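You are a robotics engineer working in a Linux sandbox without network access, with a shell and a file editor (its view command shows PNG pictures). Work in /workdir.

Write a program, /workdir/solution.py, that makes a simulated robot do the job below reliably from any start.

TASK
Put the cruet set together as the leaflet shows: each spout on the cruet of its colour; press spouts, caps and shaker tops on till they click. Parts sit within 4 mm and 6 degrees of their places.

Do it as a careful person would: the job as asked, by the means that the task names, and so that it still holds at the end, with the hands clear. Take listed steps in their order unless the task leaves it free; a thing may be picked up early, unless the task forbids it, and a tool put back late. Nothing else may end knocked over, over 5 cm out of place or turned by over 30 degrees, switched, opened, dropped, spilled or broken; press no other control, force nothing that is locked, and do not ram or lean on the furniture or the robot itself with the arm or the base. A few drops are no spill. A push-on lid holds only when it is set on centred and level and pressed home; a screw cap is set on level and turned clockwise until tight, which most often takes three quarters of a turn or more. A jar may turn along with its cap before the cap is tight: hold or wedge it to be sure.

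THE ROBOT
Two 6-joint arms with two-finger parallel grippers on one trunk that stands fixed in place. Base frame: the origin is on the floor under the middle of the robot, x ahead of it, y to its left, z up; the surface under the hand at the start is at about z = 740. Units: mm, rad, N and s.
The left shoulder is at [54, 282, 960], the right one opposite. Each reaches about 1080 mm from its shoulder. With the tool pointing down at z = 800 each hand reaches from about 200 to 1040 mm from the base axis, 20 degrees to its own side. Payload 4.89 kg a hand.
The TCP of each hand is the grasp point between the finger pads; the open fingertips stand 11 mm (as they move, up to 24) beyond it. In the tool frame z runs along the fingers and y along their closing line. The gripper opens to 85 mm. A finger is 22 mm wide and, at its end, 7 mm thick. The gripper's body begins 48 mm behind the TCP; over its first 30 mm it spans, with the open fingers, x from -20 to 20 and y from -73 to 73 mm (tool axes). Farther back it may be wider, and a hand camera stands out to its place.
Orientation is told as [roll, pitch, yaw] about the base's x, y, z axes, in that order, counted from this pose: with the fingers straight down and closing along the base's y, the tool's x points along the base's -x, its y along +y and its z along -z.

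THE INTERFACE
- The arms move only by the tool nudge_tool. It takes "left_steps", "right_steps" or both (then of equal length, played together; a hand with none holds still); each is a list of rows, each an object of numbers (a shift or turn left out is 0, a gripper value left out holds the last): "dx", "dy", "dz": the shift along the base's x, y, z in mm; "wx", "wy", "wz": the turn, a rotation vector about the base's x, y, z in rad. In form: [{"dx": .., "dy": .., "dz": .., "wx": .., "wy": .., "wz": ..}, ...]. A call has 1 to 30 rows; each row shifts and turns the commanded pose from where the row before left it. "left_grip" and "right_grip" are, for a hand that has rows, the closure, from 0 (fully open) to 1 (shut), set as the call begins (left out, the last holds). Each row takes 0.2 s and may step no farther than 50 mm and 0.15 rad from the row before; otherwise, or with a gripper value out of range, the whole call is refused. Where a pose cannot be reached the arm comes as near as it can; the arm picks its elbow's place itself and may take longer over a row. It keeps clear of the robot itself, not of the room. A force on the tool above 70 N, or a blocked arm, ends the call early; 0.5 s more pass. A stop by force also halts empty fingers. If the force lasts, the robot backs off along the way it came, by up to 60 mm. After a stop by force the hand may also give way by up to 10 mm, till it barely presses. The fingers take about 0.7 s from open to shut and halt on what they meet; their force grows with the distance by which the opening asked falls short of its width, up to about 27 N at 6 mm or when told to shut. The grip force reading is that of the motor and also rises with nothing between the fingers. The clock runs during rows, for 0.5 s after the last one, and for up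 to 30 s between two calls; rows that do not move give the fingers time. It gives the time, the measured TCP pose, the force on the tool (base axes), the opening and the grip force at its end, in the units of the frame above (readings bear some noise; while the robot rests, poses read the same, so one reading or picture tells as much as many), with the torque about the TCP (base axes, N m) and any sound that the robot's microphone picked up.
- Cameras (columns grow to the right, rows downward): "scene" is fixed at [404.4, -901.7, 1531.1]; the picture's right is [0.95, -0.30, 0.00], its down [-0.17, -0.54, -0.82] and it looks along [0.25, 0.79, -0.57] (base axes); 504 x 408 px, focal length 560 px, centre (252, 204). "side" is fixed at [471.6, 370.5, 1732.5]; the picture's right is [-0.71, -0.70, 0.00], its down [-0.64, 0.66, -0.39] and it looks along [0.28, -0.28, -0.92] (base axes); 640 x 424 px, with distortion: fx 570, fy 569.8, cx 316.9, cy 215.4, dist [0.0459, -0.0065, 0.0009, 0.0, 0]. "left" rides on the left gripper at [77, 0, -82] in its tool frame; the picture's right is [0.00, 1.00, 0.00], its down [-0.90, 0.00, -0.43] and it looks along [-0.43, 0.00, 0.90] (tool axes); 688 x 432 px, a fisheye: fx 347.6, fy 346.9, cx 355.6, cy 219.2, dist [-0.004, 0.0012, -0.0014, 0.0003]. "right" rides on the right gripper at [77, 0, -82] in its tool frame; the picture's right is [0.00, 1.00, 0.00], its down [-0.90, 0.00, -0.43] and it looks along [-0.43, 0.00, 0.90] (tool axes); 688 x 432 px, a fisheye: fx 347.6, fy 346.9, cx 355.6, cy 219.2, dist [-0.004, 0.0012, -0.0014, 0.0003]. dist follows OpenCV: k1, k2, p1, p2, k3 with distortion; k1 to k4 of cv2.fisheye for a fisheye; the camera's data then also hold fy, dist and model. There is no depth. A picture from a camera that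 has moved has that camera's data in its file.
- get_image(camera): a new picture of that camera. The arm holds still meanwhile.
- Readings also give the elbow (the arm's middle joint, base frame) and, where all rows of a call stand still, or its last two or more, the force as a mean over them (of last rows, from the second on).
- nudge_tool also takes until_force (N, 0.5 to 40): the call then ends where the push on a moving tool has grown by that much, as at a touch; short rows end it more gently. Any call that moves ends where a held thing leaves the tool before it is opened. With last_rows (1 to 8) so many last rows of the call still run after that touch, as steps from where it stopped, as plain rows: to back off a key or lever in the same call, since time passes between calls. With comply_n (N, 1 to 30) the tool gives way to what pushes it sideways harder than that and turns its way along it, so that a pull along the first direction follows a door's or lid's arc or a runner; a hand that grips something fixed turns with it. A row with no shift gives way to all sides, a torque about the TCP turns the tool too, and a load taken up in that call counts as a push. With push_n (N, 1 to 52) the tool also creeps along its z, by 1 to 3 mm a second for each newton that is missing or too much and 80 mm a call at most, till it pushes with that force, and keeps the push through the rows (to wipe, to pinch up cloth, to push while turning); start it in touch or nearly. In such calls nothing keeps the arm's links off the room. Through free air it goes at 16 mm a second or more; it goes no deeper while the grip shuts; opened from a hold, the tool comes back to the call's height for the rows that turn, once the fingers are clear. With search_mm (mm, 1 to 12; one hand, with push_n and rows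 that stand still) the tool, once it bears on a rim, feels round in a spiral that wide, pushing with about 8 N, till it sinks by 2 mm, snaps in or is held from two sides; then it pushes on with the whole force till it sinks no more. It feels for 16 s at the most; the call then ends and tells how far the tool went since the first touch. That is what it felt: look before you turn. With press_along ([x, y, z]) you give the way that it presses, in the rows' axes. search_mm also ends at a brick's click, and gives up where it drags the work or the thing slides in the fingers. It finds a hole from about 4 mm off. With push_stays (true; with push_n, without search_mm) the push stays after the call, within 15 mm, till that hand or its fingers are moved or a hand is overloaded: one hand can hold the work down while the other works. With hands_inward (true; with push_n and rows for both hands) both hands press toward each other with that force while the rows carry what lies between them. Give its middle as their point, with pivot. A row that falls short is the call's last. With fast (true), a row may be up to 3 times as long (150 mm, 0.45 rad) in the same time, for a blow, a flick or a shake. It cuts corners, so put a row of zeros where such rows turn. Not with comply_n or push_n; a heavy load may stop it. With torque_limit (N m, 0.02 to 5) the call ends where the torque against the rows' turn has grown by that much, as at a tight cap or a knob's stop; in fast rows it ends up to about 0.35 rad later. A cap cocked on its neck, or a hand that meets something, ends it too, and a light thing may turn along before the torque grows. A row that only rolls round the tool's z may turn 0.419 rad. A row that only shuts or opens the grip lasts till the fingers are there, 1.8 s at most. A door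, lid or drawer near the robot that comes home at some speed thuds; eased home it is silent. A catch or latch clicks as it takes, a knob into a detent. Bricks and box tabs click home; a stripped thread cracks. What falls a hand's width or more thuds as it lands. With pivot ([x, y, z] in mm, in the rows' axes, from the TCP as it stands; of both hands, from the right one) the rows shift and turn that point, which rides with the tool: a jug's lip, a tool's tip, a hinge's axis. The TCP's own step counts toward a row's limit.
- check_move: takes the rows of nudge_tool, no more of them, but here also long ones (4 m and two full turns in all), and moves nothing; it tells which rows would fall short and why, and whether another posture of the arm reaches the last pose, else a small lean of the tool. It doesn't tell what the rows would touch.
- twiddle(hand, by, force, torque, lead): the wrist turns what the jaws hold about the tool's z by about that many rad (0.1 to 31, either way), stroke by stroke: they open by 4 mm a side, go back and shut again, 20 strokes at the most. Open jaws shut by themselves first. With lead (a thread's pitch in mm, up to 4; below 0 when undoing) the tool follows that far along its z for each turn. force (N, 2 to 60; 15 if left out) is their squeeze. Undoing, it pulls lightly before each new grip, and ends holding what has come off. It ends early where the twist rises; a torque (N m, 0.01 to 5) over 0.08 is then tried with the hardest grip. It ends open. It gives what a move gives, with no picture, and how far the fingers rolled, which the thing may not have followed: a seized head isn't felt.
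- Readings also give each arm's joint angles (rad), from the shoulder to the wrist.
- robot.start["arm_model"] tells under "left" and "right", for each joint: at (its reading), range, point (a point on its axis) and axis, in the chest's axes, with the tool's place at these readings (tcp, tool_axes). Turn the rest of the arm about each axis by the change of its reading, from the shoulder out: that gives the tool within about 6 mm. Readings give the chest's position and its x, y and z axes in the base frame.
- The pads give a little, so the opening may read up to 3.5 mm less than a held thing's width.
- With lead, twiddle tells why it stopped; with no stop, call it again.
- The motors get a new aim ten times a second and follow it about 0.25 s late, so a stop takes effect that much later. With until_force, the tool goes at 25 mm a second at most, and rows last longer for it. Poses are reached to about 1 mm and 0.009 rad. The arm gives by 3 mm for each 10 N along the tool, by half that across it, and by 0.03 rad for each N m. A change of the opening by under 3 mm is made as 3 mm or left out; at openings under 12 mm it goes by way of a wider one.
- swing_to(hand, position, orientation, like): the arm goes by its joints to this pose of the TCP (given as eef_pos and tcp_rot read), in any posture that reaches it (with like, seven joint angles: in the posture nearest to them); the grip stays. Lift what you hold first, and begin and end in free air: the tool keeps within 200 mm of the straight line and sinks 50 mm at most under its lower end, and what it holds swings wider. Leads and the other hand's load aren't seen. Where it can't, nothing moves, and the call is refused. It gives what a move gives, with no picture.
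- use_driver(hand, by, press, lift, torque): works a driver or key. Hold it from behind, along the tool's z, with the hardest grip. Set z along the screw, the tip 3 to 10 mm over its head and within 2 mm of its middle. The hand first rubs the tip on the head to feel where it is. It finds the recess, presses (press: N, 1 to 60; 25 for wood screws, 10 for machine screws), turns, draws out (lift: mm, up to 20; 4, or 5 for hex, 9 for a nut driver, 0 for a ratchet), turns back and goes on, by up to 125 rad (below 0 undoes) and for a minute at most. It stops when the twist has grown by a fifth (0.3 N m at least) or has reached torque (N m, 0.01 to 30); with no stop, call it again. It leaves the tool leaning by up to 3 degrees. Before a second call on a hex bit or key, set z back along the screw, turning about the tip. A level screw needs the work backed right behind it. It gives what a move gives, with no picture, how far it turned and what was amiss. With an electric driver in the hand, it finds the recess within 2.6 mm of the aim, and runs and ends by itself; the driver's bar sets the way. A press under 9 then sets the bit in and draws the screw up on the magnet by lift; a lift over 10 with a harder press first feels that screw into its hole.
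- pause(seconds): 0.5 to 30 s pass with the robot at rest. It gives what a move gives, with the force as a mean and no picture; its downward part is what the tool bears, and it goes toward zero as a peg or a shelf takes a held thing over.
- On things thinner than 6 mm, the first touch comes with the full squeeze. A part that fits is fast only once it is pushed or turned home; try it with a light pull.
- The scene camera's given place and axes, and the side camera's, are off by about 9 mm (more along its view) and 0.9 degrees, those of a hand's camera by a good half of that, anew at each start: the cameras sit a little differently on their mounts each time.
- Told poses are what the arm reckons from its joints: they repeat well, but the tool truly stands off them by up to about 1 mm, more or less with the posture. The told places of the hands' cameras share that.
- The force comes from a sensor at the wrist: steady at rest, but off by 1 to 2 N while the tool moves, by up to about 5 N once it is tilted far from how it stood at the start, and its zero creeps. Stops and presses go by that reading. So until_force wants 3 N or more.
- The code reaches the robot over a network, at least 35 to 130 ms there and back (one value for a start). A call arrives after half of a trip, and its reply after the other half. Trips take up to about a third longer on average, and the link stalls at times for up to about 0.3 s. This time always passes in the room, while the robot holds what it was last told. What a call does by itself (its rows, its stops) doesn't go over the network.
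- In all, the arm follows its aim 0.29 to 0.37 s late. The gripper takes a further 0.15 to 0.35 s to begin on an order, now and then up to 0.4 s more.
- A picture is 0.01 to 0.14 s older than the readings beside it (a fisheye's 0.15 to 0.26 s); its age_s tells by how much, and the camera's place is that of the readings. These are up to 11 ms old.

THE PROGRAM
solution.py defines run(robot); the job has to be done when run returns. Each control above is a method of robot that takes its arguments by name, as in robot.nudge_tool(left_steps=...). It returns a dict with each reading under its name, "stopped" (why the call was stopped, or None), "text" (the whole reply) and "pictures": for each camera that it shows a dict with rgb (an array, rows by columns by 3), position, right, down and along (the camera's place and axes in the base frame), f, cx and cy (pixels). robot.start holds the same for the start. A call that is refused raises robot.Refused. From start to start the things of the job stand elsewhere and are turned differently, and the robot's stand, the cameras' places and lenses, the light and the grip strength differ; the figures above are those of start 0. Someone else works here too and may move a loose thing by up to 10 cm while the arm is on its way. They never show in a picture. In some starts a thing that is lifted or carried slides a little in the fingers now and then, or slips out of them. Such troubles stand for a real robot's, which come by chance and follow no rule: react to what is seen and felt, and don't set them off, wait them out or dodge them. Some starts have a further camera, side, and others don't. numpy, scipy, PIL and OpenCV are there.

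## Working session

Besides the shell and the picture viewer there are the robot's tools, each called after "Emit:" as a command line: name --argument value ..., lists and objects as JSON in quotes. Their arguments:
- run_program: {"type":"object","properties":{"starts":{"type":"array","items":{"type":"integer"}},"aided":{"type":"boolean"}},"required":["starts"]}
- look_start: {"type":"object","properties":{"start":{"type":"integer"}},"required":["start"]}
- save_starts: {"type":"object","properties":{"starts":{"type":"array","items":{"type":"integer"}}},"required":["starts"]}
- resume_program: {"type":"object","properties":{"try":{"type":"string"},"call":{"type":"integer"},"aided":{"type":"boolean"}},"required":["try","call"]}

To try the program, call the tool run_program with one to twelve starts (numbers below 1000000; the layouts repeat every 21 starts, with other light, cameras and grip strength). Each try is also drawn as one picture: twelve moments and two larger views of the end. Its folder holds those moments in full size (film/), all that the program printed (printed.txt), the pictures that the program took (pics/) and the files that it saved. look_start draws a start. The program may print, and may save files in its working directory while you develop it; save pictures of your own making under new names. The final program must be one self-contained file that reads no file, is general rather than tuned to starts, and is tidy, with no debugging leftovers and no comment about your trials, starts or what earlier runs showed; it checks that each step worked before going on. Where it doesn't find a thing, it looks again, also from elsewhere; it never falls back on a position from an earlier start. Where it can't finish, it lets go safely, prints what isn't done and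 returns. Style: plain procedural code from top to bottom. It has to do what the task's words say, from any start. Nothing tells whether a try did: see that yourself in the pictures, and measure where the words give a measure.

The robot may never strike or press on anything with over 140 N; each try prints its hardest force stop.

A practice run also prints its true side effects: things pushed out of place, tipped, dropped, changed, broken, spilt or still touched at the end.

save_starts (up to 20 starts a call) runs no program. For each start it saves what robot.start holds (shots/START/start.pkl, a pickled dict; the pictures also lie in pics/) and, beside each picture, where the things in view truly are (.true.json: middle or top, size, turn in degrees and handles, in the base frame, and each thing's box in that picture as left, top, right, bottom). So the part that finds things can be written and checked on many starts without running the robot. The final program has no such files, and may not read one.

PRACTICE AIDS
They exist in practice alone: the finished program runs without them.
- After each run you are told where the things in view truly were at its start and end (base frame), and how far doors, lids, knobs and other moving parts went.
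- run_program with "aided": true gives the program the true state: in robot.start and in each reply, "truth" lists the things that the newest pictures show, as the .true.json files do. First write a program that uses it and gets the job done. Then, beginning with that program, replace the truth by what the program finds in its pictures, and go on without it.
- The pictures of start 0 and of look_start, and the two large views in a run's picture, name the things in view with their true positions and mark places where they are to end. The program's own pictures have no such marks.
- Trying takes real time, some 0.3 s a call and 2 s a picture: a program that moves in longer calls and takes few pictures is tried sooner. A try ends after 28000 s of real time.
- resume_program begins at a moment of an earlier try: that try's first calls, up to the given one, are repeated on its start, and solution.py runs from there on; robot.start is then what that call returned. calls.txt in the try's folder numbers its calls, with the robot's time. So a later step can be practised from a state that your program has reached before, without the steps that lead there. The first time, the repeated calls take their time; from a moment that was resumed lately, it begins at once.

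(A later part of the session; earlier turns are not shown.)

View /workdir/v/scene0.png

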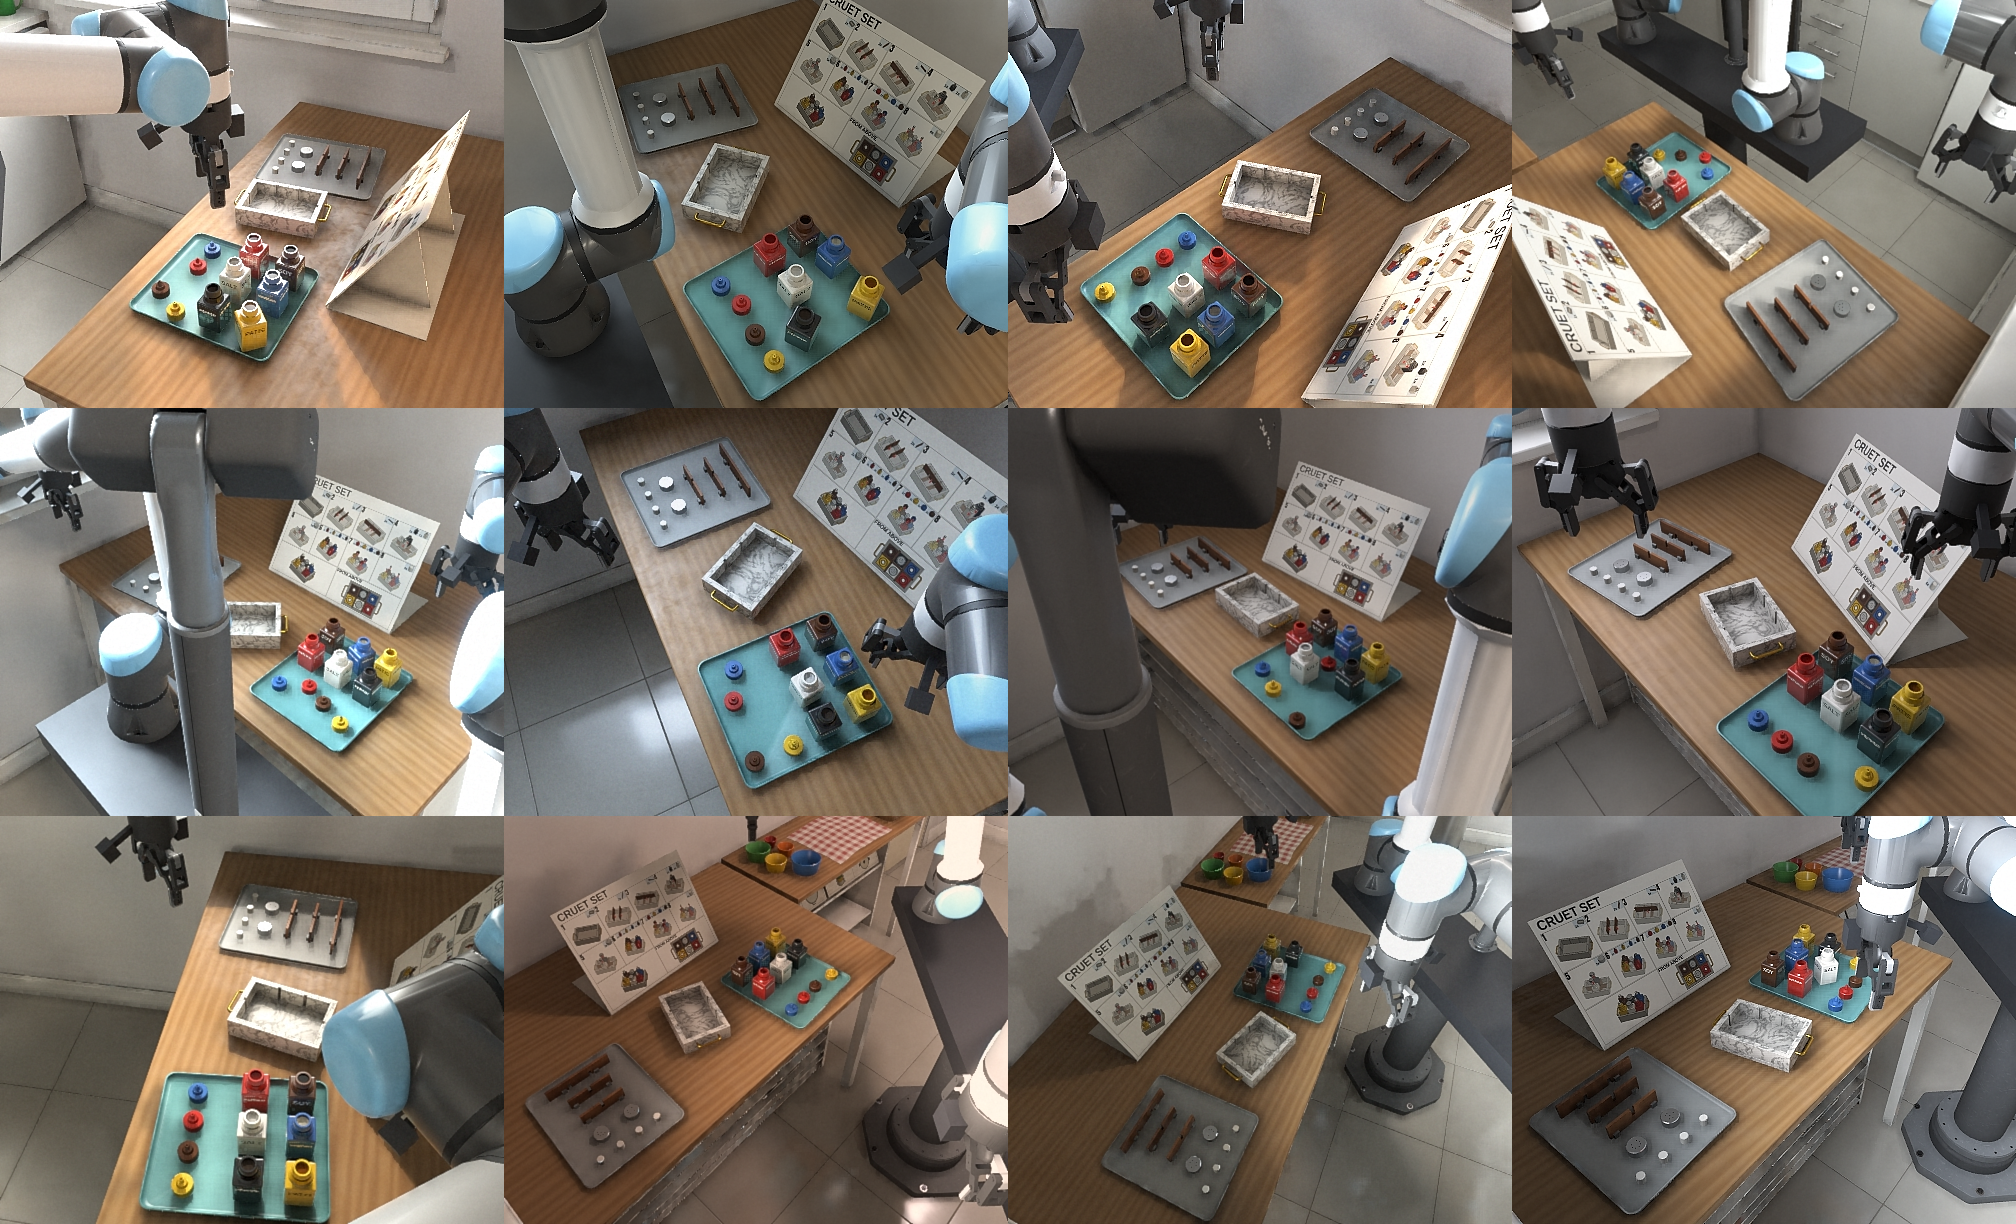

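View /workdir/v/scene1.png

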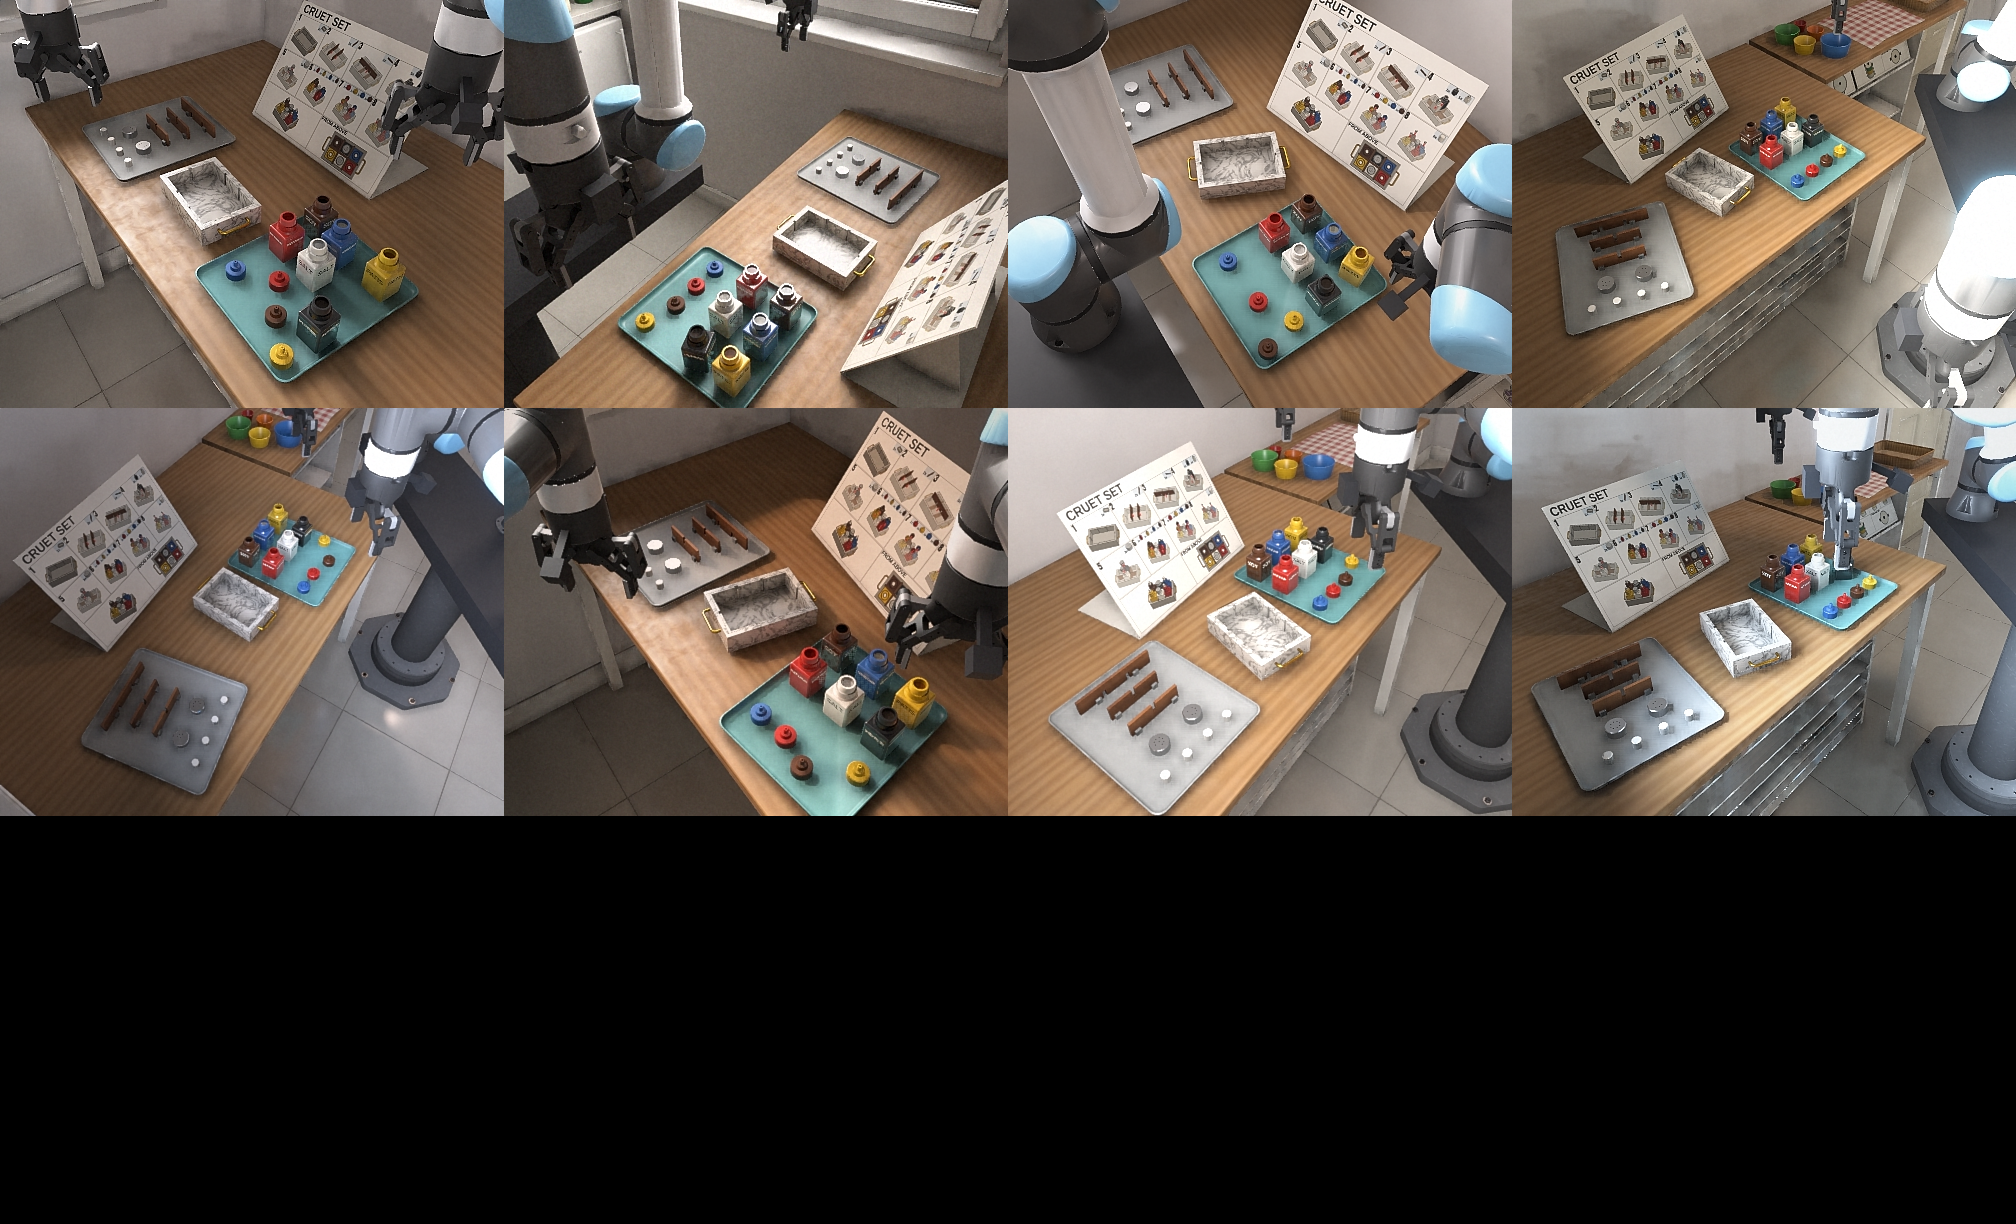

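```bash
cd /workdir; cat > tr.py <<'E'
import json,glob,pickle,sys
def truth(k):
    out={}
    for f in glob.glob(f'shots/{k}/pics/*.true.json'):
        for t in json.load(open(f))['things']:
            out[(t['name'],tuple(t['centre']))]=t
    return sorted(out.values(),key=lambda t:t['name'])
if __name__=='__main__':
  for k in map(int,sys.argv[1:]):
    s=pickle.load(open(f'shots/{k}/start.pkl','rb'))
    print('==',k,s['left_eef_pos'],s['right_eef_pos'],s['chest position'],list(s['pictures']))
    print('; '.join(f"{t['name'].replace(' cruet','').replace('square ','')} {t['centre'][0]:.0f},{t['centre'][1]:.0f},{t['centre'][2]:.0f} y{t['yaw']:.0f}" for t in truth(k)))
E
python3 tr.py 0 1 2 3 4 5 6 7 8 9 10 11 12 13 14 15 16 17 18 19; python3 -c "
from tr import *
S={}
for k in range(20):
  for t in truth(k): S.setdefault((t['name'],tuple(t['size']),tuple(sorted(t.keys()))),[]).append(k)
for a,b in S.items(): print(a,len(b))
"
```

```text
== 0 [672.3, 259.7, 1067.6] [560.8, -193.6, 1058.1] [0.1, 0.0, 960.0] ['scene', 'right', 'left', 'side']
blue spout 602,10,760 y-136; blue vinegar 669,-183,788 y-136; brown spout 474,-72,760 y-27; brown soy 726,-127,788 y-136; long divider 1060,196,761 y-129; marble stand 794,96,763 y143; red ketchup 670,-70,788 y-136; short divider 974,265,761 y-129; short divider 1017,231,761 y-129; pepper shaker 556,-181,788 y-136; salt shaker 613,-126,788 y-136; white spout cap 936,391,752 y-129; white spout cap 905,352,752 y-129; white spout cap 874,313,752 y-129; yellow spout 491,-139,760 y55; yellow patis 605,-245,788 y180
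== 1 [206.1, 925.8, 1064.7] [469.1, 68.2, 1092.4] [0.0, 0.0, 959.9] ['scene', 'right', 'left', 'side']
blue spout 326,368,760 y-85; blue vinegar 535,311,788 y102; brown spout 337,253,760 y-85; brown soy 511,378,788 y-85; long divider 584,861,761 y-97; marble stand 443,574,763 y-137; red ketchup 431,371,788 y-85; short divider 475,875,761 y-97; short divider 529,868,761 y-97; pepper shaker 409,214,788 y123; salt shaker 439,291,788 y-85; white spout cap 378,964,752 y-97; white spout cap 371,914,752 y-97; white spout cap 365,865,752 y-97; yellow spout 342,195,760 y-85; yellow patis 538,211,788 y121
== 2 [597.5, 109.7, 1037.2] [485.7, -380.2, 1094.8] [-0.0, -0.1, 960.2] ['scene', 'right', 'left', 'side']
blue spout 544,-100,760 y-132; blue vinegar 622,-289,788 y-132; brown spout 466,-185,760 y-132; brown soy 676,-230,788 y-132; long divider 1069,138,761 y-134; marble stand 713,14,763 y169; red ketchup 617,-176,788 y-132; short divider 989,215,761 y-134; short divider 1029,176,761 y-134; pepper shaker 509,-294,788 y-132; salt shaker 563,-235,788 y-132; white spout cap 963,343,752 y-134; white spout cap 929,307,752 y-134; white spout cap 894,271,752 y-134; yellow spout 406,-224,760 y-14; yellow patis 583,-341,788 y51
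== 3 [206.5, 925.1, 1043.6] [554.7, 81.8, 1024.6] [0.1, -0.3, 960.0] ['scene', 'right', 'left', 'side']
blue spout 347,331,760 y-88; blue vinegar 535,252,788 y-88; brown spout 352,215,760 y-88; brown soy 532,332,788 y-88; long divider 569,789,761 y-101; marble stand 448,520,763 y-92; red ketchup 452,329,788 y-88; short divider 461,810,761 y-101; short divider 515,799,761 y-101; pepper shaker 459,169,788 y-88; salt shaker 467,245,788 y89; white spout cap 368,903,752 y-101; white spout cap 359,854,752 y-101; white spout cap 350,805,752 y-101; yellow spout 397,167,760 y-173; yellow patis 539,172,788 y-88
== 4 [207.3, 917.6, 992.7] [558.7, 37.0, 1038.4] [0.0, -0.1, 960.0] ['scene', 'right', 'left', 'side']
blue spout 355,315,760 y-88; blue vinegar 535,221,788 y165; brown spout 381,204,760 y86; brown soy 540,315,788 y-88; long divider 563,847,761 y-78; marble stand 430,514,763 y-46; red ketchup 460,312,788 y-88; short divider 456,825,761 y-78; short divider 510,836,761 y-78; pepper shaker 467,152,788 y-88; salt shaker 463,232,788 y-88; white spout cap 335,875,752 y-78; white spout cap 345,827,752 y-78; white spout cap 355,778,752 y-78; yellow spout 362,141,760 y-88; yellow patis 547,156,788 y-88
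== 5 [622.9, 376.2, 1014.9] [615.1, -147.4, 996.4] [-0.1, 0.1, 960.0] ['scene', 'right', 'left', 'side']
blue spout 613,127,760 y-135; blue vinegar 682,-65,788 y-135; brown spout 465,28,760 y128; brown soy 739,-9,788 y-135; long divider 1101,320,761 y-133; marble stand 839,172,763 y164; red ketchup 682,48,788 y-135; short divider 1020,394,761 y-133; short divider 1060,357,761 y-133; pepper shaker 569,-65,788 y-135; salt shaker 620,-17,788 y51; white spout cap 992,523,752 y-133; white spout cap 958,486,752 y-133; white spout cap 924,449,752 y-133; yellow spout 516,-27,760 y120; yellow patis 625,-121,788 y-135
== 6 [661.4, 230.2, 1058.7] [629.7, -422.8, 1033.4] [-0.1, 0.1, 960.0] ['scene', 'right', 'left', 'side']
blue spout 631,-20,760 y-135; blue vinegar 700,-212,788 y-135; brown spout 486,-105,760 y-170; brown soy 757,-156,788 y-135; long divider 1102,171,761 y-138; marble stand 863,18,763 y-137; red ketchup 700,-99,788 y-135; short divider 1028,252,761 y-138; short divider 1065,212,761 y-138; pepper shaker 587,-212,788 y-135; salt shaker 626,-114,788 y134; white spout cap 1011,383,752 y-138; white spout cap 974,349,752 y-138; white spout cap 937,316,752 y-138; yellow spout 571,-49,760 y-56; yellow patis 643,-269,788 y-135
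== 7 [619.5, 292.7, 1093.8] [630.3, -176.1, 1031.0] [0.0, 0.0, 960.1] ['scene', 'right', 'left', 'side']
blue spout 570,93,760 y-133; blue vinegar 645,-97,788 y-133; brown spout 491,8,760 y-133; brown soy 700,-39,788 y-133; long divider 1100,316,761 y-125; marble stand 805,136,763 y-151; red ketchup 642,16,788 y-133; short divider 1010,379,761 y-125; short divider 1055,348,761 y-125; pepper shaker 532,-101,788 y-133; salt shaker 587,-42,788 y-133; white spout cap 964,502,752 y-125; white spout cap 936,462,752 y-125; white spout cap 907,421,752 y-125; yellow spout 472,-80,760 y58; yellow patis 590,-156,788 y-133
== 8 [667.4, 247.0, 1022.1] [661.7, -356.9, 1038.3] [-0.2, 0.0, 959.9] ['scene', 'right', 'left', 'side']
blue spout 569,13,760 y-130; blue vinegar 653,-173,788 y-130; brown spout 494,-75,760 y-130; brown soy 705,-112,788 y-130; long divider 1083,210,761 y-140; marble stand 800,58,763 y121; red ketchup 644,-60,788 y-130; short divider 1013,295,761 y-140; short divider 1048,252,761 y-140; pepper shaker 540,-182,788 y-130; salt shaker 592,-121,788 y-130; white spout cap 1002,426,752 y-140; white spout cap 963,394,752 y-140; white spout cap 925,362,752 y-140; yellow spout 456,-119,760 y-130; yellow patis 601,-234,788 y-130
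== 9 [415.2, 570.7, 1152.7] [654.4, -396.8, 1095.1] [-0.0, 0.0, 960.0] ['scene', 'right', 'left', 'side']
blue spout 556,-45,760 y-131; blue vinegar 639,-231,788 y-131; brown spout 480,-132,760 y-131; brown soy 692,-171,788 y-131; long divider 1097,165,761 y-138; marble stand 824,-20,763 y-64; red ketchup 631,-119,788 y-131; short divider 1023,247,761 y-138; short divider 1060,206,761 y-138; pepper shaker 526,-240,788 y-131; salt shaker 579,-179,788 y-131; white spout cap 1006,377,752 y-138; white spout cap 969,344,752 y-138; white spout cap 932,310,752 y-138; yellow spout 426,-180,760 y-36; yellow patis 587,-292,788 y-131
== 10 [542.0, 253.7, 1080.3] [541.7, -336.2, 1060.9] [-0.1, 0.1, 960.0] ['scene', 'right', 'left', 'side']
blue spout 539,-14,760 y-136; blue vinegar 606,-207,788 y-136; brown spout 456,-95,760 y-136; brown soy 663,-151,788 y-136; long divider 1068,160,761 y-136; marble stand 733,73,763 y-152; red ketchup 607,-94,788 y-136; short divider 991,239,761 y-136; short divider 1029,199,761 y-136; pepper shaker 493,-206,788 y-136; salt shaker 572,-152,788 y144; white spout cap 970,369,752 y-136; white spout cap 934,334,752 y-136; white spout cap 898,299,752 y-136; yellow spout 395,-130,760 y-134; yellow patis 549,-263,788 y-136
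== 11 [610.7, 324.7, 991.1] [541.2, -144.7, 1046.4] [0.1, 0.2, 959.9] ['scene', 'right', 'left', 'side']
blue spout 590,72,760 y-128; blue vinegar 663,-101,788 y42; brown spout 518,-20,760 y-128; brown soy 731,-47,788 y-128; long divider 1115,301,761 y-133; marble stand 778,175,763 y-30; red ketchup 668,2,788 y-128; short divider 1034,376,761 y-133; short divider 1074,339,761 y-133; pepper shaker 570,-124,788 y-128; salt shaker 594,-47,788 y14; white spout cap 1005,504,752 y-133; white spout cap 971,467,752 y-133; white spout cap 937,431,752 y-133; yellow spout 497,-101,760 y-2; yellow patis 633,-174,788 y-128
== 12 [728.2, 319.0, 990.4] [603.3, -253.9, 1029.2] [-0.1, 0.0, 960.1] ['scene', 'right', 'left', 'side']
blue spout 596,11,760 y-136; blue vinegar 660,-162,788 y138; brown spout 512,-69,760 y-136; brown soy 718,-127,788 y-136; long divider 1071,195,761 y-137; marble stand 764,96,763 y-139; red ketchup 663,-69,788 y-136; short divider 997,276,761 y-137; short divider 1034,236,761 y-137; pepper shaker 489,-135,788 y138; salt shaker 605,-125,788 y-136; white spout cap 979,406,752 y-137; white spout cap 942,373,752 y-137; white spout cap 905,339,752 y-137; yellow spout 442,-86,760 y-80; yellow patis 603,-238,788 y-136
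== 13 [207.8, 912.9, 1015.6] [472.7, 41.5, 1099.9] [0.0, 0.0, 959.9] ['scene', 'right', 'left', 'side']
blue spout 389,325,760 y-92; blue vinegar 571,232,788 y-92; brown spout 385,209,760 y-92; brown soy 573,312,788 y-92; long divider 620,808,761 y-97; marble stand 548,509,763 y175; red ketchup 493,314,788 y-92; short divider 511,822,761 y-97; short divider 566,815,761 y-97; pepper shaker 498,151,788 y-161; salt shaker 491,234,788 y-92; white spout cap 414,910,752 y-97; white spout cap 407,860,752 y-97; white spout cap 401,811,752 y-97; yellow spout 365,145,760 y33; yellow patis 568,152,788 y-92
== 14 [206.3, 925.4, 1044.4] [470.6, 63.6, 1002.4] [-0.0, -0.2, 960.0] ['scene', 'right', 'left', 'side']
blue spout 343,377,760 y-90; blue vinegar 527,289,788 y-90; brown spout 309,189,760 y-109; brown soy 528,369,788 y-90; long divider 559,869,761 y-95; marble stand 486,563,763 y-24; red ketchup 448,369,788 y-90; short divider 450,878,761 y-95; short divider 504,874,761 y-95; pepper shaker 447,209,788 y-90; salt shaker 447,289,788 y-90; white spout cap 348,963,752 y-95; white spout cap 344,913,752 y-95; white spout cap 340,863,752 y-95; yellow spout 378,205,760 y128; yellow patis 536,221,788 y110
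== 15 [431.5, 542.5, 1024.0] [469.0, -383.8, 1042.7] [-0.1, -0.1, 959.9] ['scene', 'right', 'left', 'side']
blue spout 561,-86,760 y-134; blue vinegar 633,-277,788 y-134; brown spout 480,-169,760 y-134; brown soy 689,-219,788 y-134; long divider 1003,81,761 y-157; marble stand 787,-67,763 y146; red ketchup 631,-164,788 y-134; short divider 959,182,761 y-157; short divider 981,131,761 y-157; pepper shaker 518,-261,788 y132; salt shaker 576,-221,788 y-134; white spout cap 985,311,752 y-157; white spout cap 939,291,752 y-157; white spout cap 893,271,752 y-157; yellow spout 440,-211,760 y-134; yellow patis 594,-342,788 y-134
== 16 [522.5, 203.0, 1093.9] [520.1, -209.4, 1025.5] [-0.1, -0.0, 960.0] ['scene', 'right', 'left', 'side']
blue spout 560,51,760 y-135; blue vinegar 629,-142,788 y-135; brown spout 460,-28,760 y151; brown soy 686,-85,788 y-135; long divider 1058,271,761 y-124; marble stand 756,72,763 y132; red ketchup 629,-28,788 y-135; short divider 966,332,761 y-124; short divider 1012,301,761 y-124; pepper shaker 515,-132,788 y40; salt shaker 573,-85,788 y-135; white spout cap 918,454,752 y-124; white spout cap 890,413,752 y-124; white spout cap 862,371,752 y-124; yellow spout 448,-108,760 y-75; yellow patis 573,-198,788 y-135
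== 17 [618.0, 228.8, 993.2] [510.8, -229.8, 1042.6] [-0.1, 0.1, 960.0] ['scene', 'right', 'left', 'side']
blue spout 597,-8,760 y-128; blue vinegar 689,-190,788 y-128; brown spout 512,-84,760 y107; brown soy 739,-127,788 y-128; long divider 1087,151,761 y-135; marble stand 832,31,763 y-58; red ketchup 676,-78,788 y-128; short divider 1009,228,761 y-135; short divider 1048,190,761 y-135; pepper shaker 577,-204,788 y-128; salt shaker 626,-141,788 y-128; white spout cap 985,358,752 y-135; white spout cap 950,322,752 y-135; white spout cap 914,287,752 y-135; yellow spout 515,-171,760 y-35; yellow patis 640,-253,788 y-128
== 18 [598.7, 206.2, 1035.7] [644.7, -293.8, 1045.7] [0.1, -0.1, 960.0] ['scene', 'right', 'left', 'side']
blue spout 603,9,760 y-136; blue vinegar 670,-185,788 y-136; brown spout 520,-72,760 y-136; brown soy 727,-129,788 y-136; long divider 1049,187,761 y-136; marble stand 761,98,763 y-59; red ketchup 671,-71,788 y-136; short divider 972,266,761 y-136; short divider 1010,227,761 y-136; pepper shaker 557,-183,788 y-136; salt shaker 614,-127,788 y-136; white spout cap 950,396,752 y-136; white spout cap 914,361,752 y-136; white spout cap 879,326,752 y-136; yellow spout 485,-141,760 y168; yellow patis 613,-240,788 y-136
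== 19 [639.3, 300.6, 1055.0] [680.9, -308.2, 1024.3] [0.0, 0.1, 960.0] ['scene', 'right', 'left', 'side']
blue spout 580,30,760 y-135; blue vinegar 649,-162,788 y-135; brown spout 498,-52,760 y-135; brown soy 706,-106,788 y-135; long divider 1071,199,761 y-146; marble stand 785,122,763 y114; red ketchup 649,-49,788 y-135; short divider 1009,289,761 y-146; short divider 1040,244,761 y-146; pepper shaker 518,-148,788 y-89; salt shaker 593,-106,788 y-135; white spout cap 1010,421,752 y-146; white spout cap 969,392,752 y-146; white spout cap 927,364,752 y-146; yellow spout 457,-93,760 y-135; yellow patis 593,-219,788 y-135
('blue cruet spout', (36.0, 36.0, 32.0), ('box', 'centre', 'foot_top_z', 'name', 'size', 'tilt', 'yaw')) 20
('blue vinegar cruet', (47.0, 47.0, 88.0), ('box', 'centre', 'foot_top_z', 'name', 'size', 'tilt', 'yaw')) 20
('brown cruet spout', (36.0, 36.0, 32.0), ('box', 'centre', 'foot_top_z', 'name', 'size', 'tilt', 'yaw')) 20
('brown soy cruet', (47.0, 47.0, 88.0), ('box', 'centre', 'foot_top_z', 'name', 'size', 'tilt', 'yaw')) 20
('long divider', (168.0, 6.0, 34.0), ('box', 'centre', 'foot_top_z', 'name', 'size', 'tilt', 'yaw')) 18
('marble cruet stand', (228.0, 130.0, 46.0), ('box', 'centre', 'foot_top_z', 'name', 'size', 'tilt', 'yaw')) 20
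('red ketchup cruet', (47.0, 47.0, 88.0), ('box', 'centre', 'foot_top_z', 'name', 'size', 'tilt', 'yaw')) 20
('short divider', (112.0, 6.0, 34.0), ('box', 'centre', 'foot_top_z', 'name', 'size', 'tilt', 'yaw')) 37
('square pepper shaker', (47.0, 47.0, 88.0), ('box', 'centre', 'foot_top_z', 'name', 'size', 'tilt', 'yaw')) 20
('square salt shaker', (47.0, 47.0, 88.0), ('box', 'centre', 'foot_top_z', 'name', 'size', 'tilt', 'yaw')) 20
('white spout cap', (16.0, 16.0, 16.0), ('box', 'centre', 'foot_top_z', 'name', 'size', 'tilt', 'yaw')) 54
('yellow cruet spout', (36.0, 36.0, 32.0), ('box', 'centre', 'foot_top_z', 'name', 'size', 'tilt', 'yaw')) 20
('yellow patis cruet', (47.0, 47.0, 88.0), ('box', 'centre', 'foot_top_z', 'name', 'size', 'tilt', 'yaw')) 19
('white spout cap', (16.0, 16.0, 16.0), ('centre', 'foot_top_z', 'name', 'size', 'tilt', 'yaw')) 6
('long divider', (168.0, 6.0, 34.0), ('centre', 'foot_top_z', 'name', 'size', 'tilt', 'yaw')) 2
('short divider', (112.0, 6.0, 34.0), ('centre', 'foot_top_z', 'name', 'size', 'tilt', 'yaw')) 3
('yellow patis cruet', (47.0, 47.0, 88.0), ('centre', 'foot_top_z', 'name', 'size', 'tilt', 'yaw')) 1
```

```bash
cd /workdir; python3 -c "
from PIL import Image
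for cam in ('side','left','right'):
    W=Image.new('RGB',(688*3,432*3))
    for i in range(9):
        W.paste(Image.open(f'shots/{i}/pics/000_{cam}.png'),((i%3)*688,(i//3)*432))
    W.save(f'v/{cam}0.png')
"
```

```text
(no output)
```

View /workdir/v/side0.png

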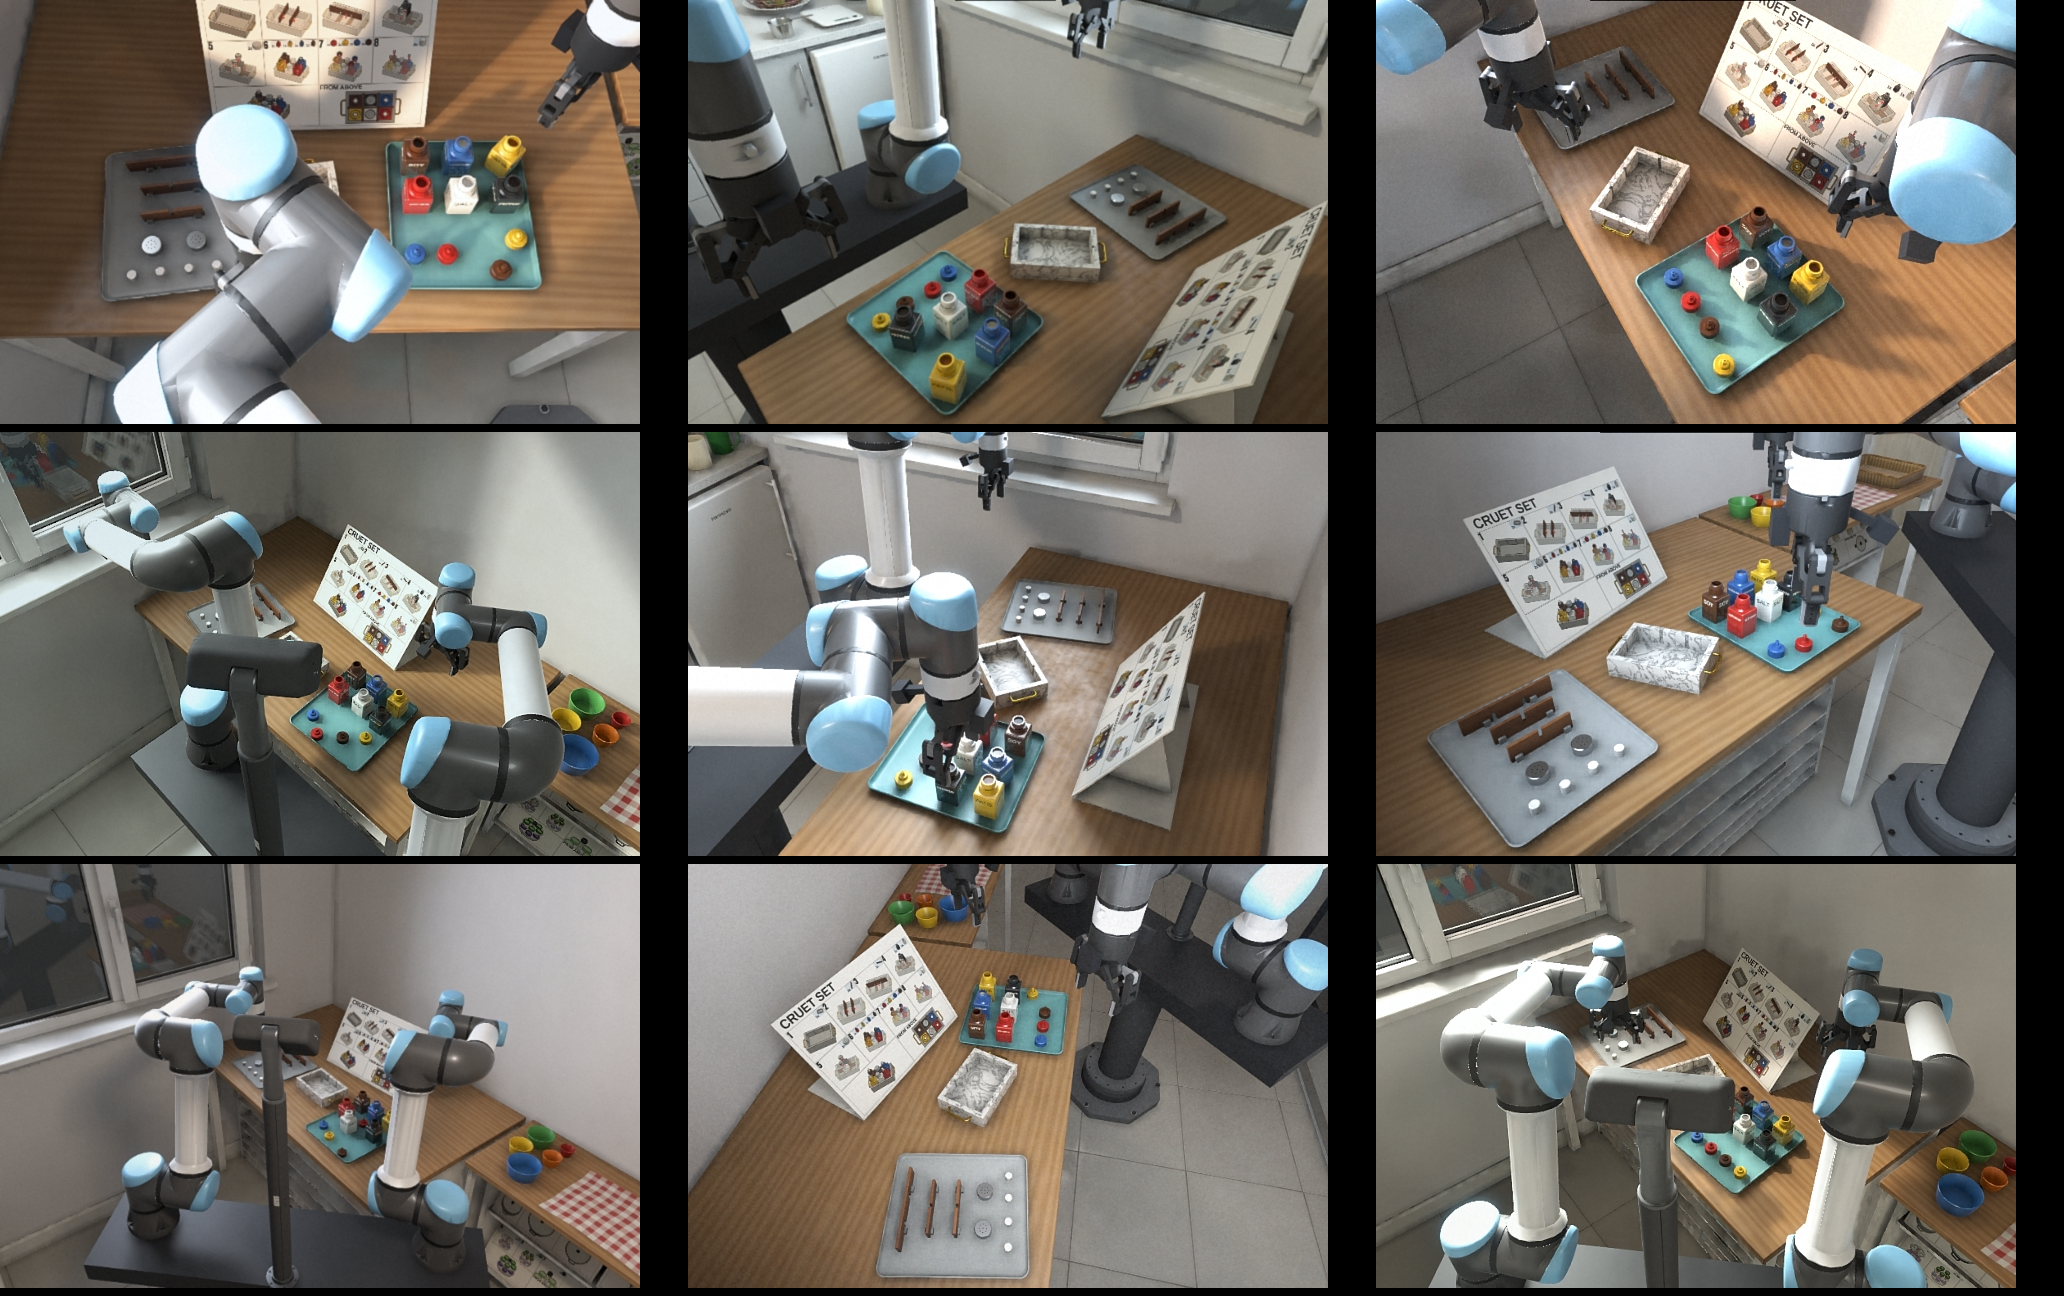

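View /workdir/v/left0.png

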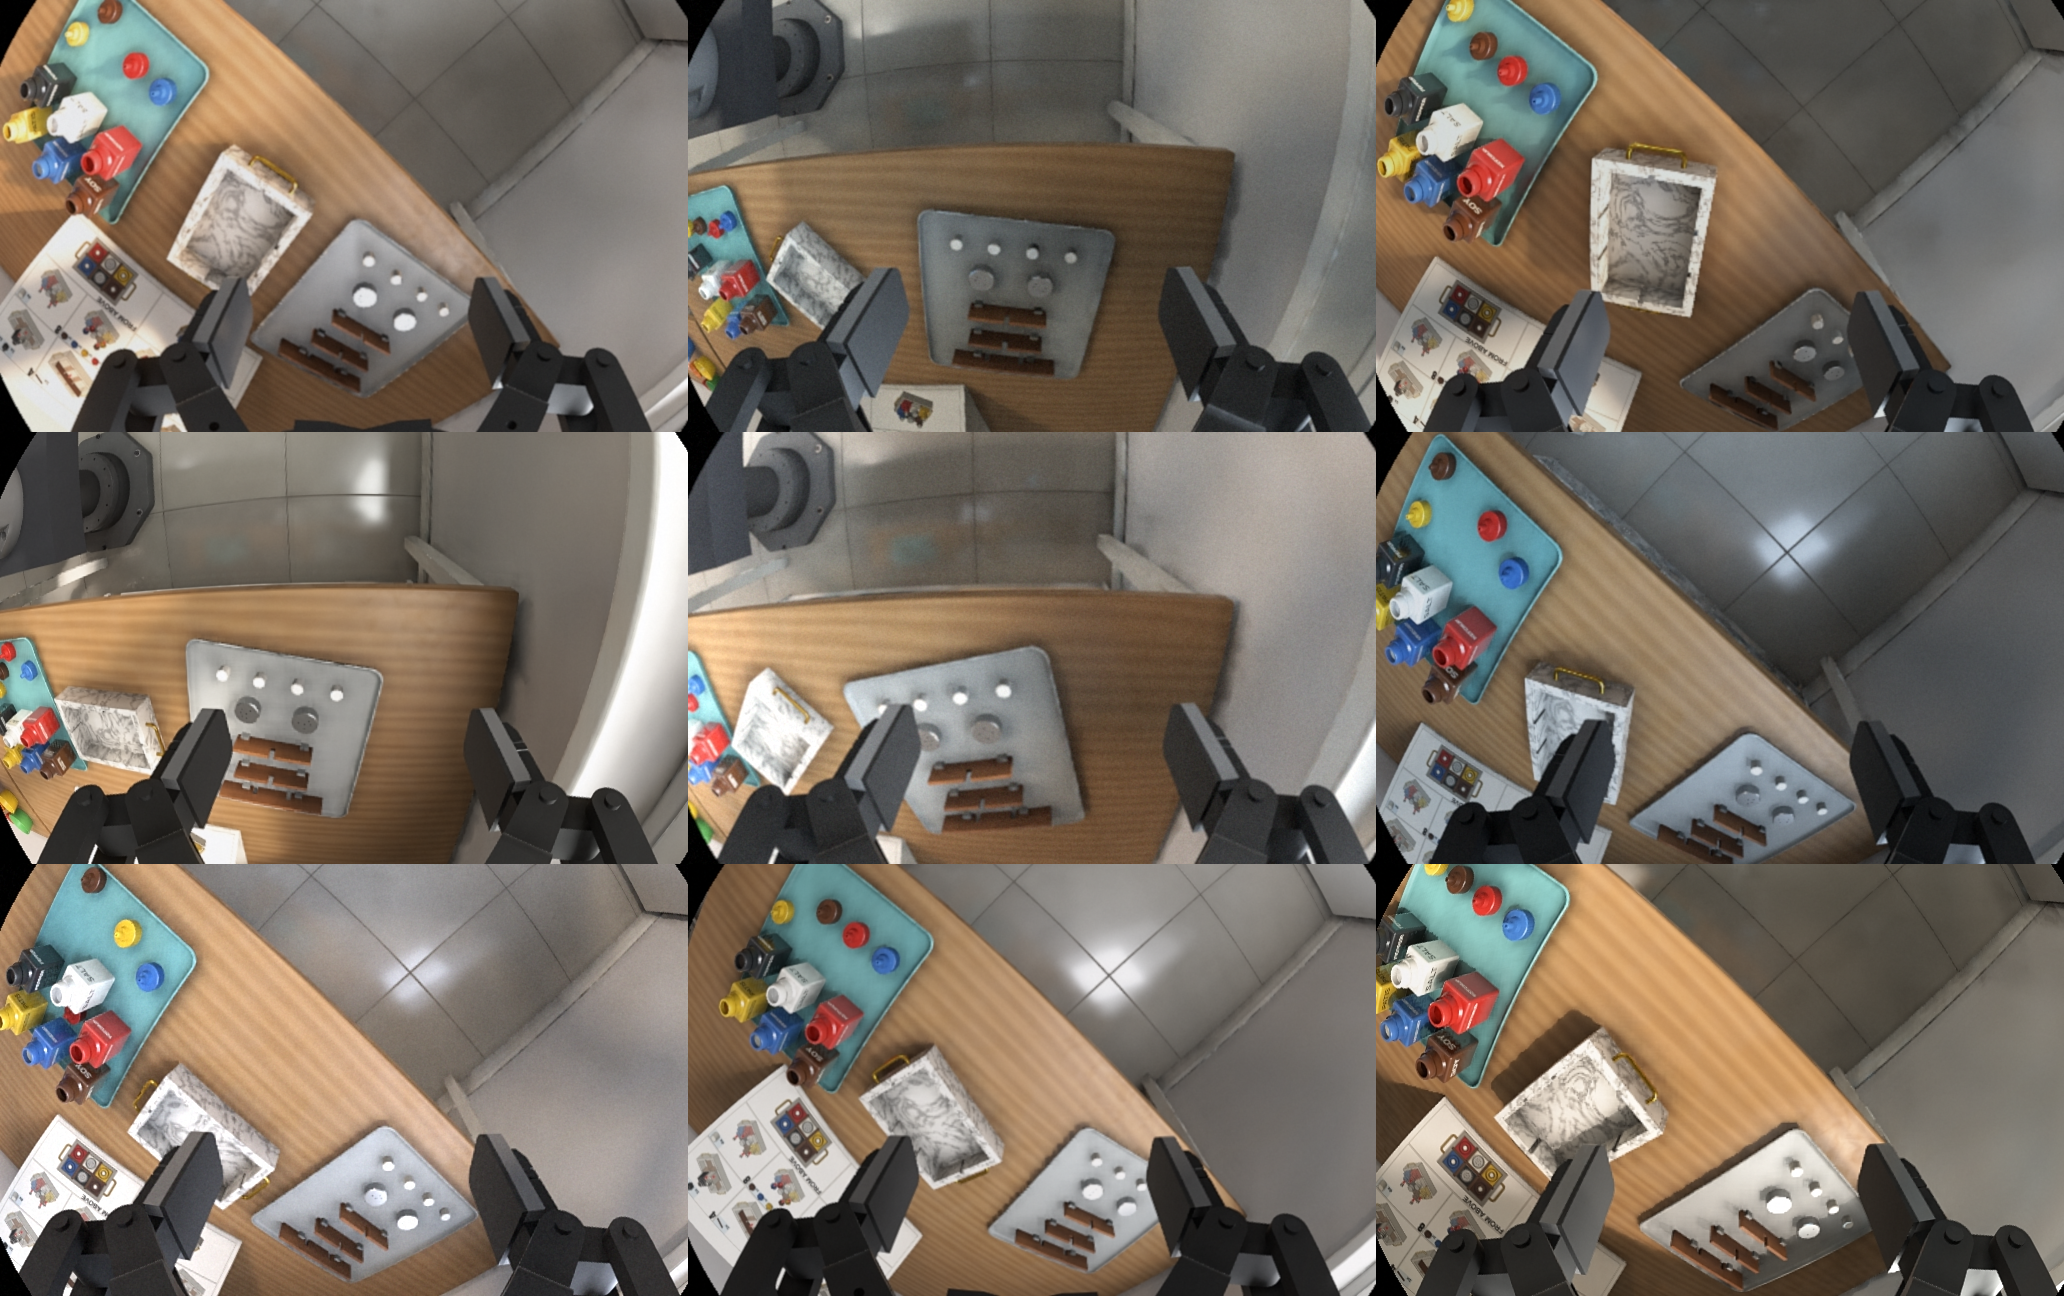

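```bash
cd /workdir; cat > lib0.py <<'E'
import numpy as np, cv2, pickle
from scipy.spatial.transform import Rotation as Rot
R0=np.diag([-1.,1,-1])
def rot_of(rpy): return Rot.from_euler('xyz',rpy).as_matrix()@R0
def tool(yaw,pitch=0.,roll=0.): return rot_of([roll,pitch,yaw])
ST={}
def begin(robot):
    ST['r']=robot; ST['last']=robot.start
    for h in('left','right'):
        ST[h]=[np.array(robot.start[h+'_eef_pos'],float),rot_of(robot.start[h+'_tcp_rot'])]
def go(h,p,R=None,step=45.,**kw):
    r=ST['last']
    p0,Ra=np.array(r[h+'_eef_pos']),rot_of(r[h+'_tcp_rot'])
    if R is None: R=Ra
    d=np.array(p,float)-p0; w=Rot.from_matrix(R@Ra.T).as_rotvec()
    n=int(max(1,np.ceil(np.linalg.norm(d)/step),np.ceil(np.linalg.norm(w)/0.14)))
    row=dict(zip(('dx','dy','dz','wx','wy','wz'),map(float,np.r_[d,w]/n)))
    while n>0:
        m=min(n,30); n-=m
        r=ST['r'].nudge_tool(**{h+'_steps':[row]*m},**kw); ST['last']=r
    print('go',h,np.round(p,1),'->',r[h+'_eef_pos'],r[h+'_tcp_rot'],r['stopped'],list(r.get('pictures',{})))
    return r
def snap(h,name):
    r=ST['r'].get_image(camera=h)
    pic=r['pictures'][h]
    pickle.dump({**pic,'reply':{k:v for k,v in r.items() if k!='pictures'},'last':{k:v for k,v in ST['last'].items() if k!='pictures'}},open(name+'.pkl','wb'))
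    cv2.imwrite(name+'.png',pic['rgb'][:,:,::-1])
    return r
E
cat lib0.py > solution.py; cat >> solution.py <<'E'
def run(robot):
    begin(robot)
    print([t['name'] for t in robot.start['truth']])
    print([m for m in dir(robot) if not m.startswith('_')])
    a=np.radians(-45)
    r=go('left',[800,90,1020],tool(a,-0.5)); print(r['text']); print(r.keys())
    r=snap('left','leaf0'); print(r['text']); print(r.keys())
    print(r.get('truth'))
    go('left',[850,40,980],tool(a,-0.5)); snap('left','leaf1')
    go('left',[794,96,900],tool(np.radians(-37))); r=snap('left','stand0'); 
    go('left',[794,96,830],tool(np.radians(-37))); r=snap('left','stand1'); 
    go('left',[794,96,830],tool(np.radians(53))); r=snap('left','stand2'); 
    go('left',[794,96,900],tool(np.radians(53)));
    go('left',[960,280,900],tool(np.radians(-39))); r=snap('left','tray0'); print(r['truth'])
    go('left',[1000,245,820],tool(np.radians(-39))); r=snap('left','tray1'); 
    go('left',[920,310,810],tool(np.radians(-39))); r=snap('left','tray2'); print(r['truth'])
    go('left',[920,310,1000],tool(np.radians(-39)));
    go('right',[640,-140,900],tool(np.radians(-46))); r=snap('right','teal0')
    go('right',[560,-40,880],tool(np.radians(-46))); r=snap('right','teal1'); print(r['truth'])
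E
```

```text
(no output)
```

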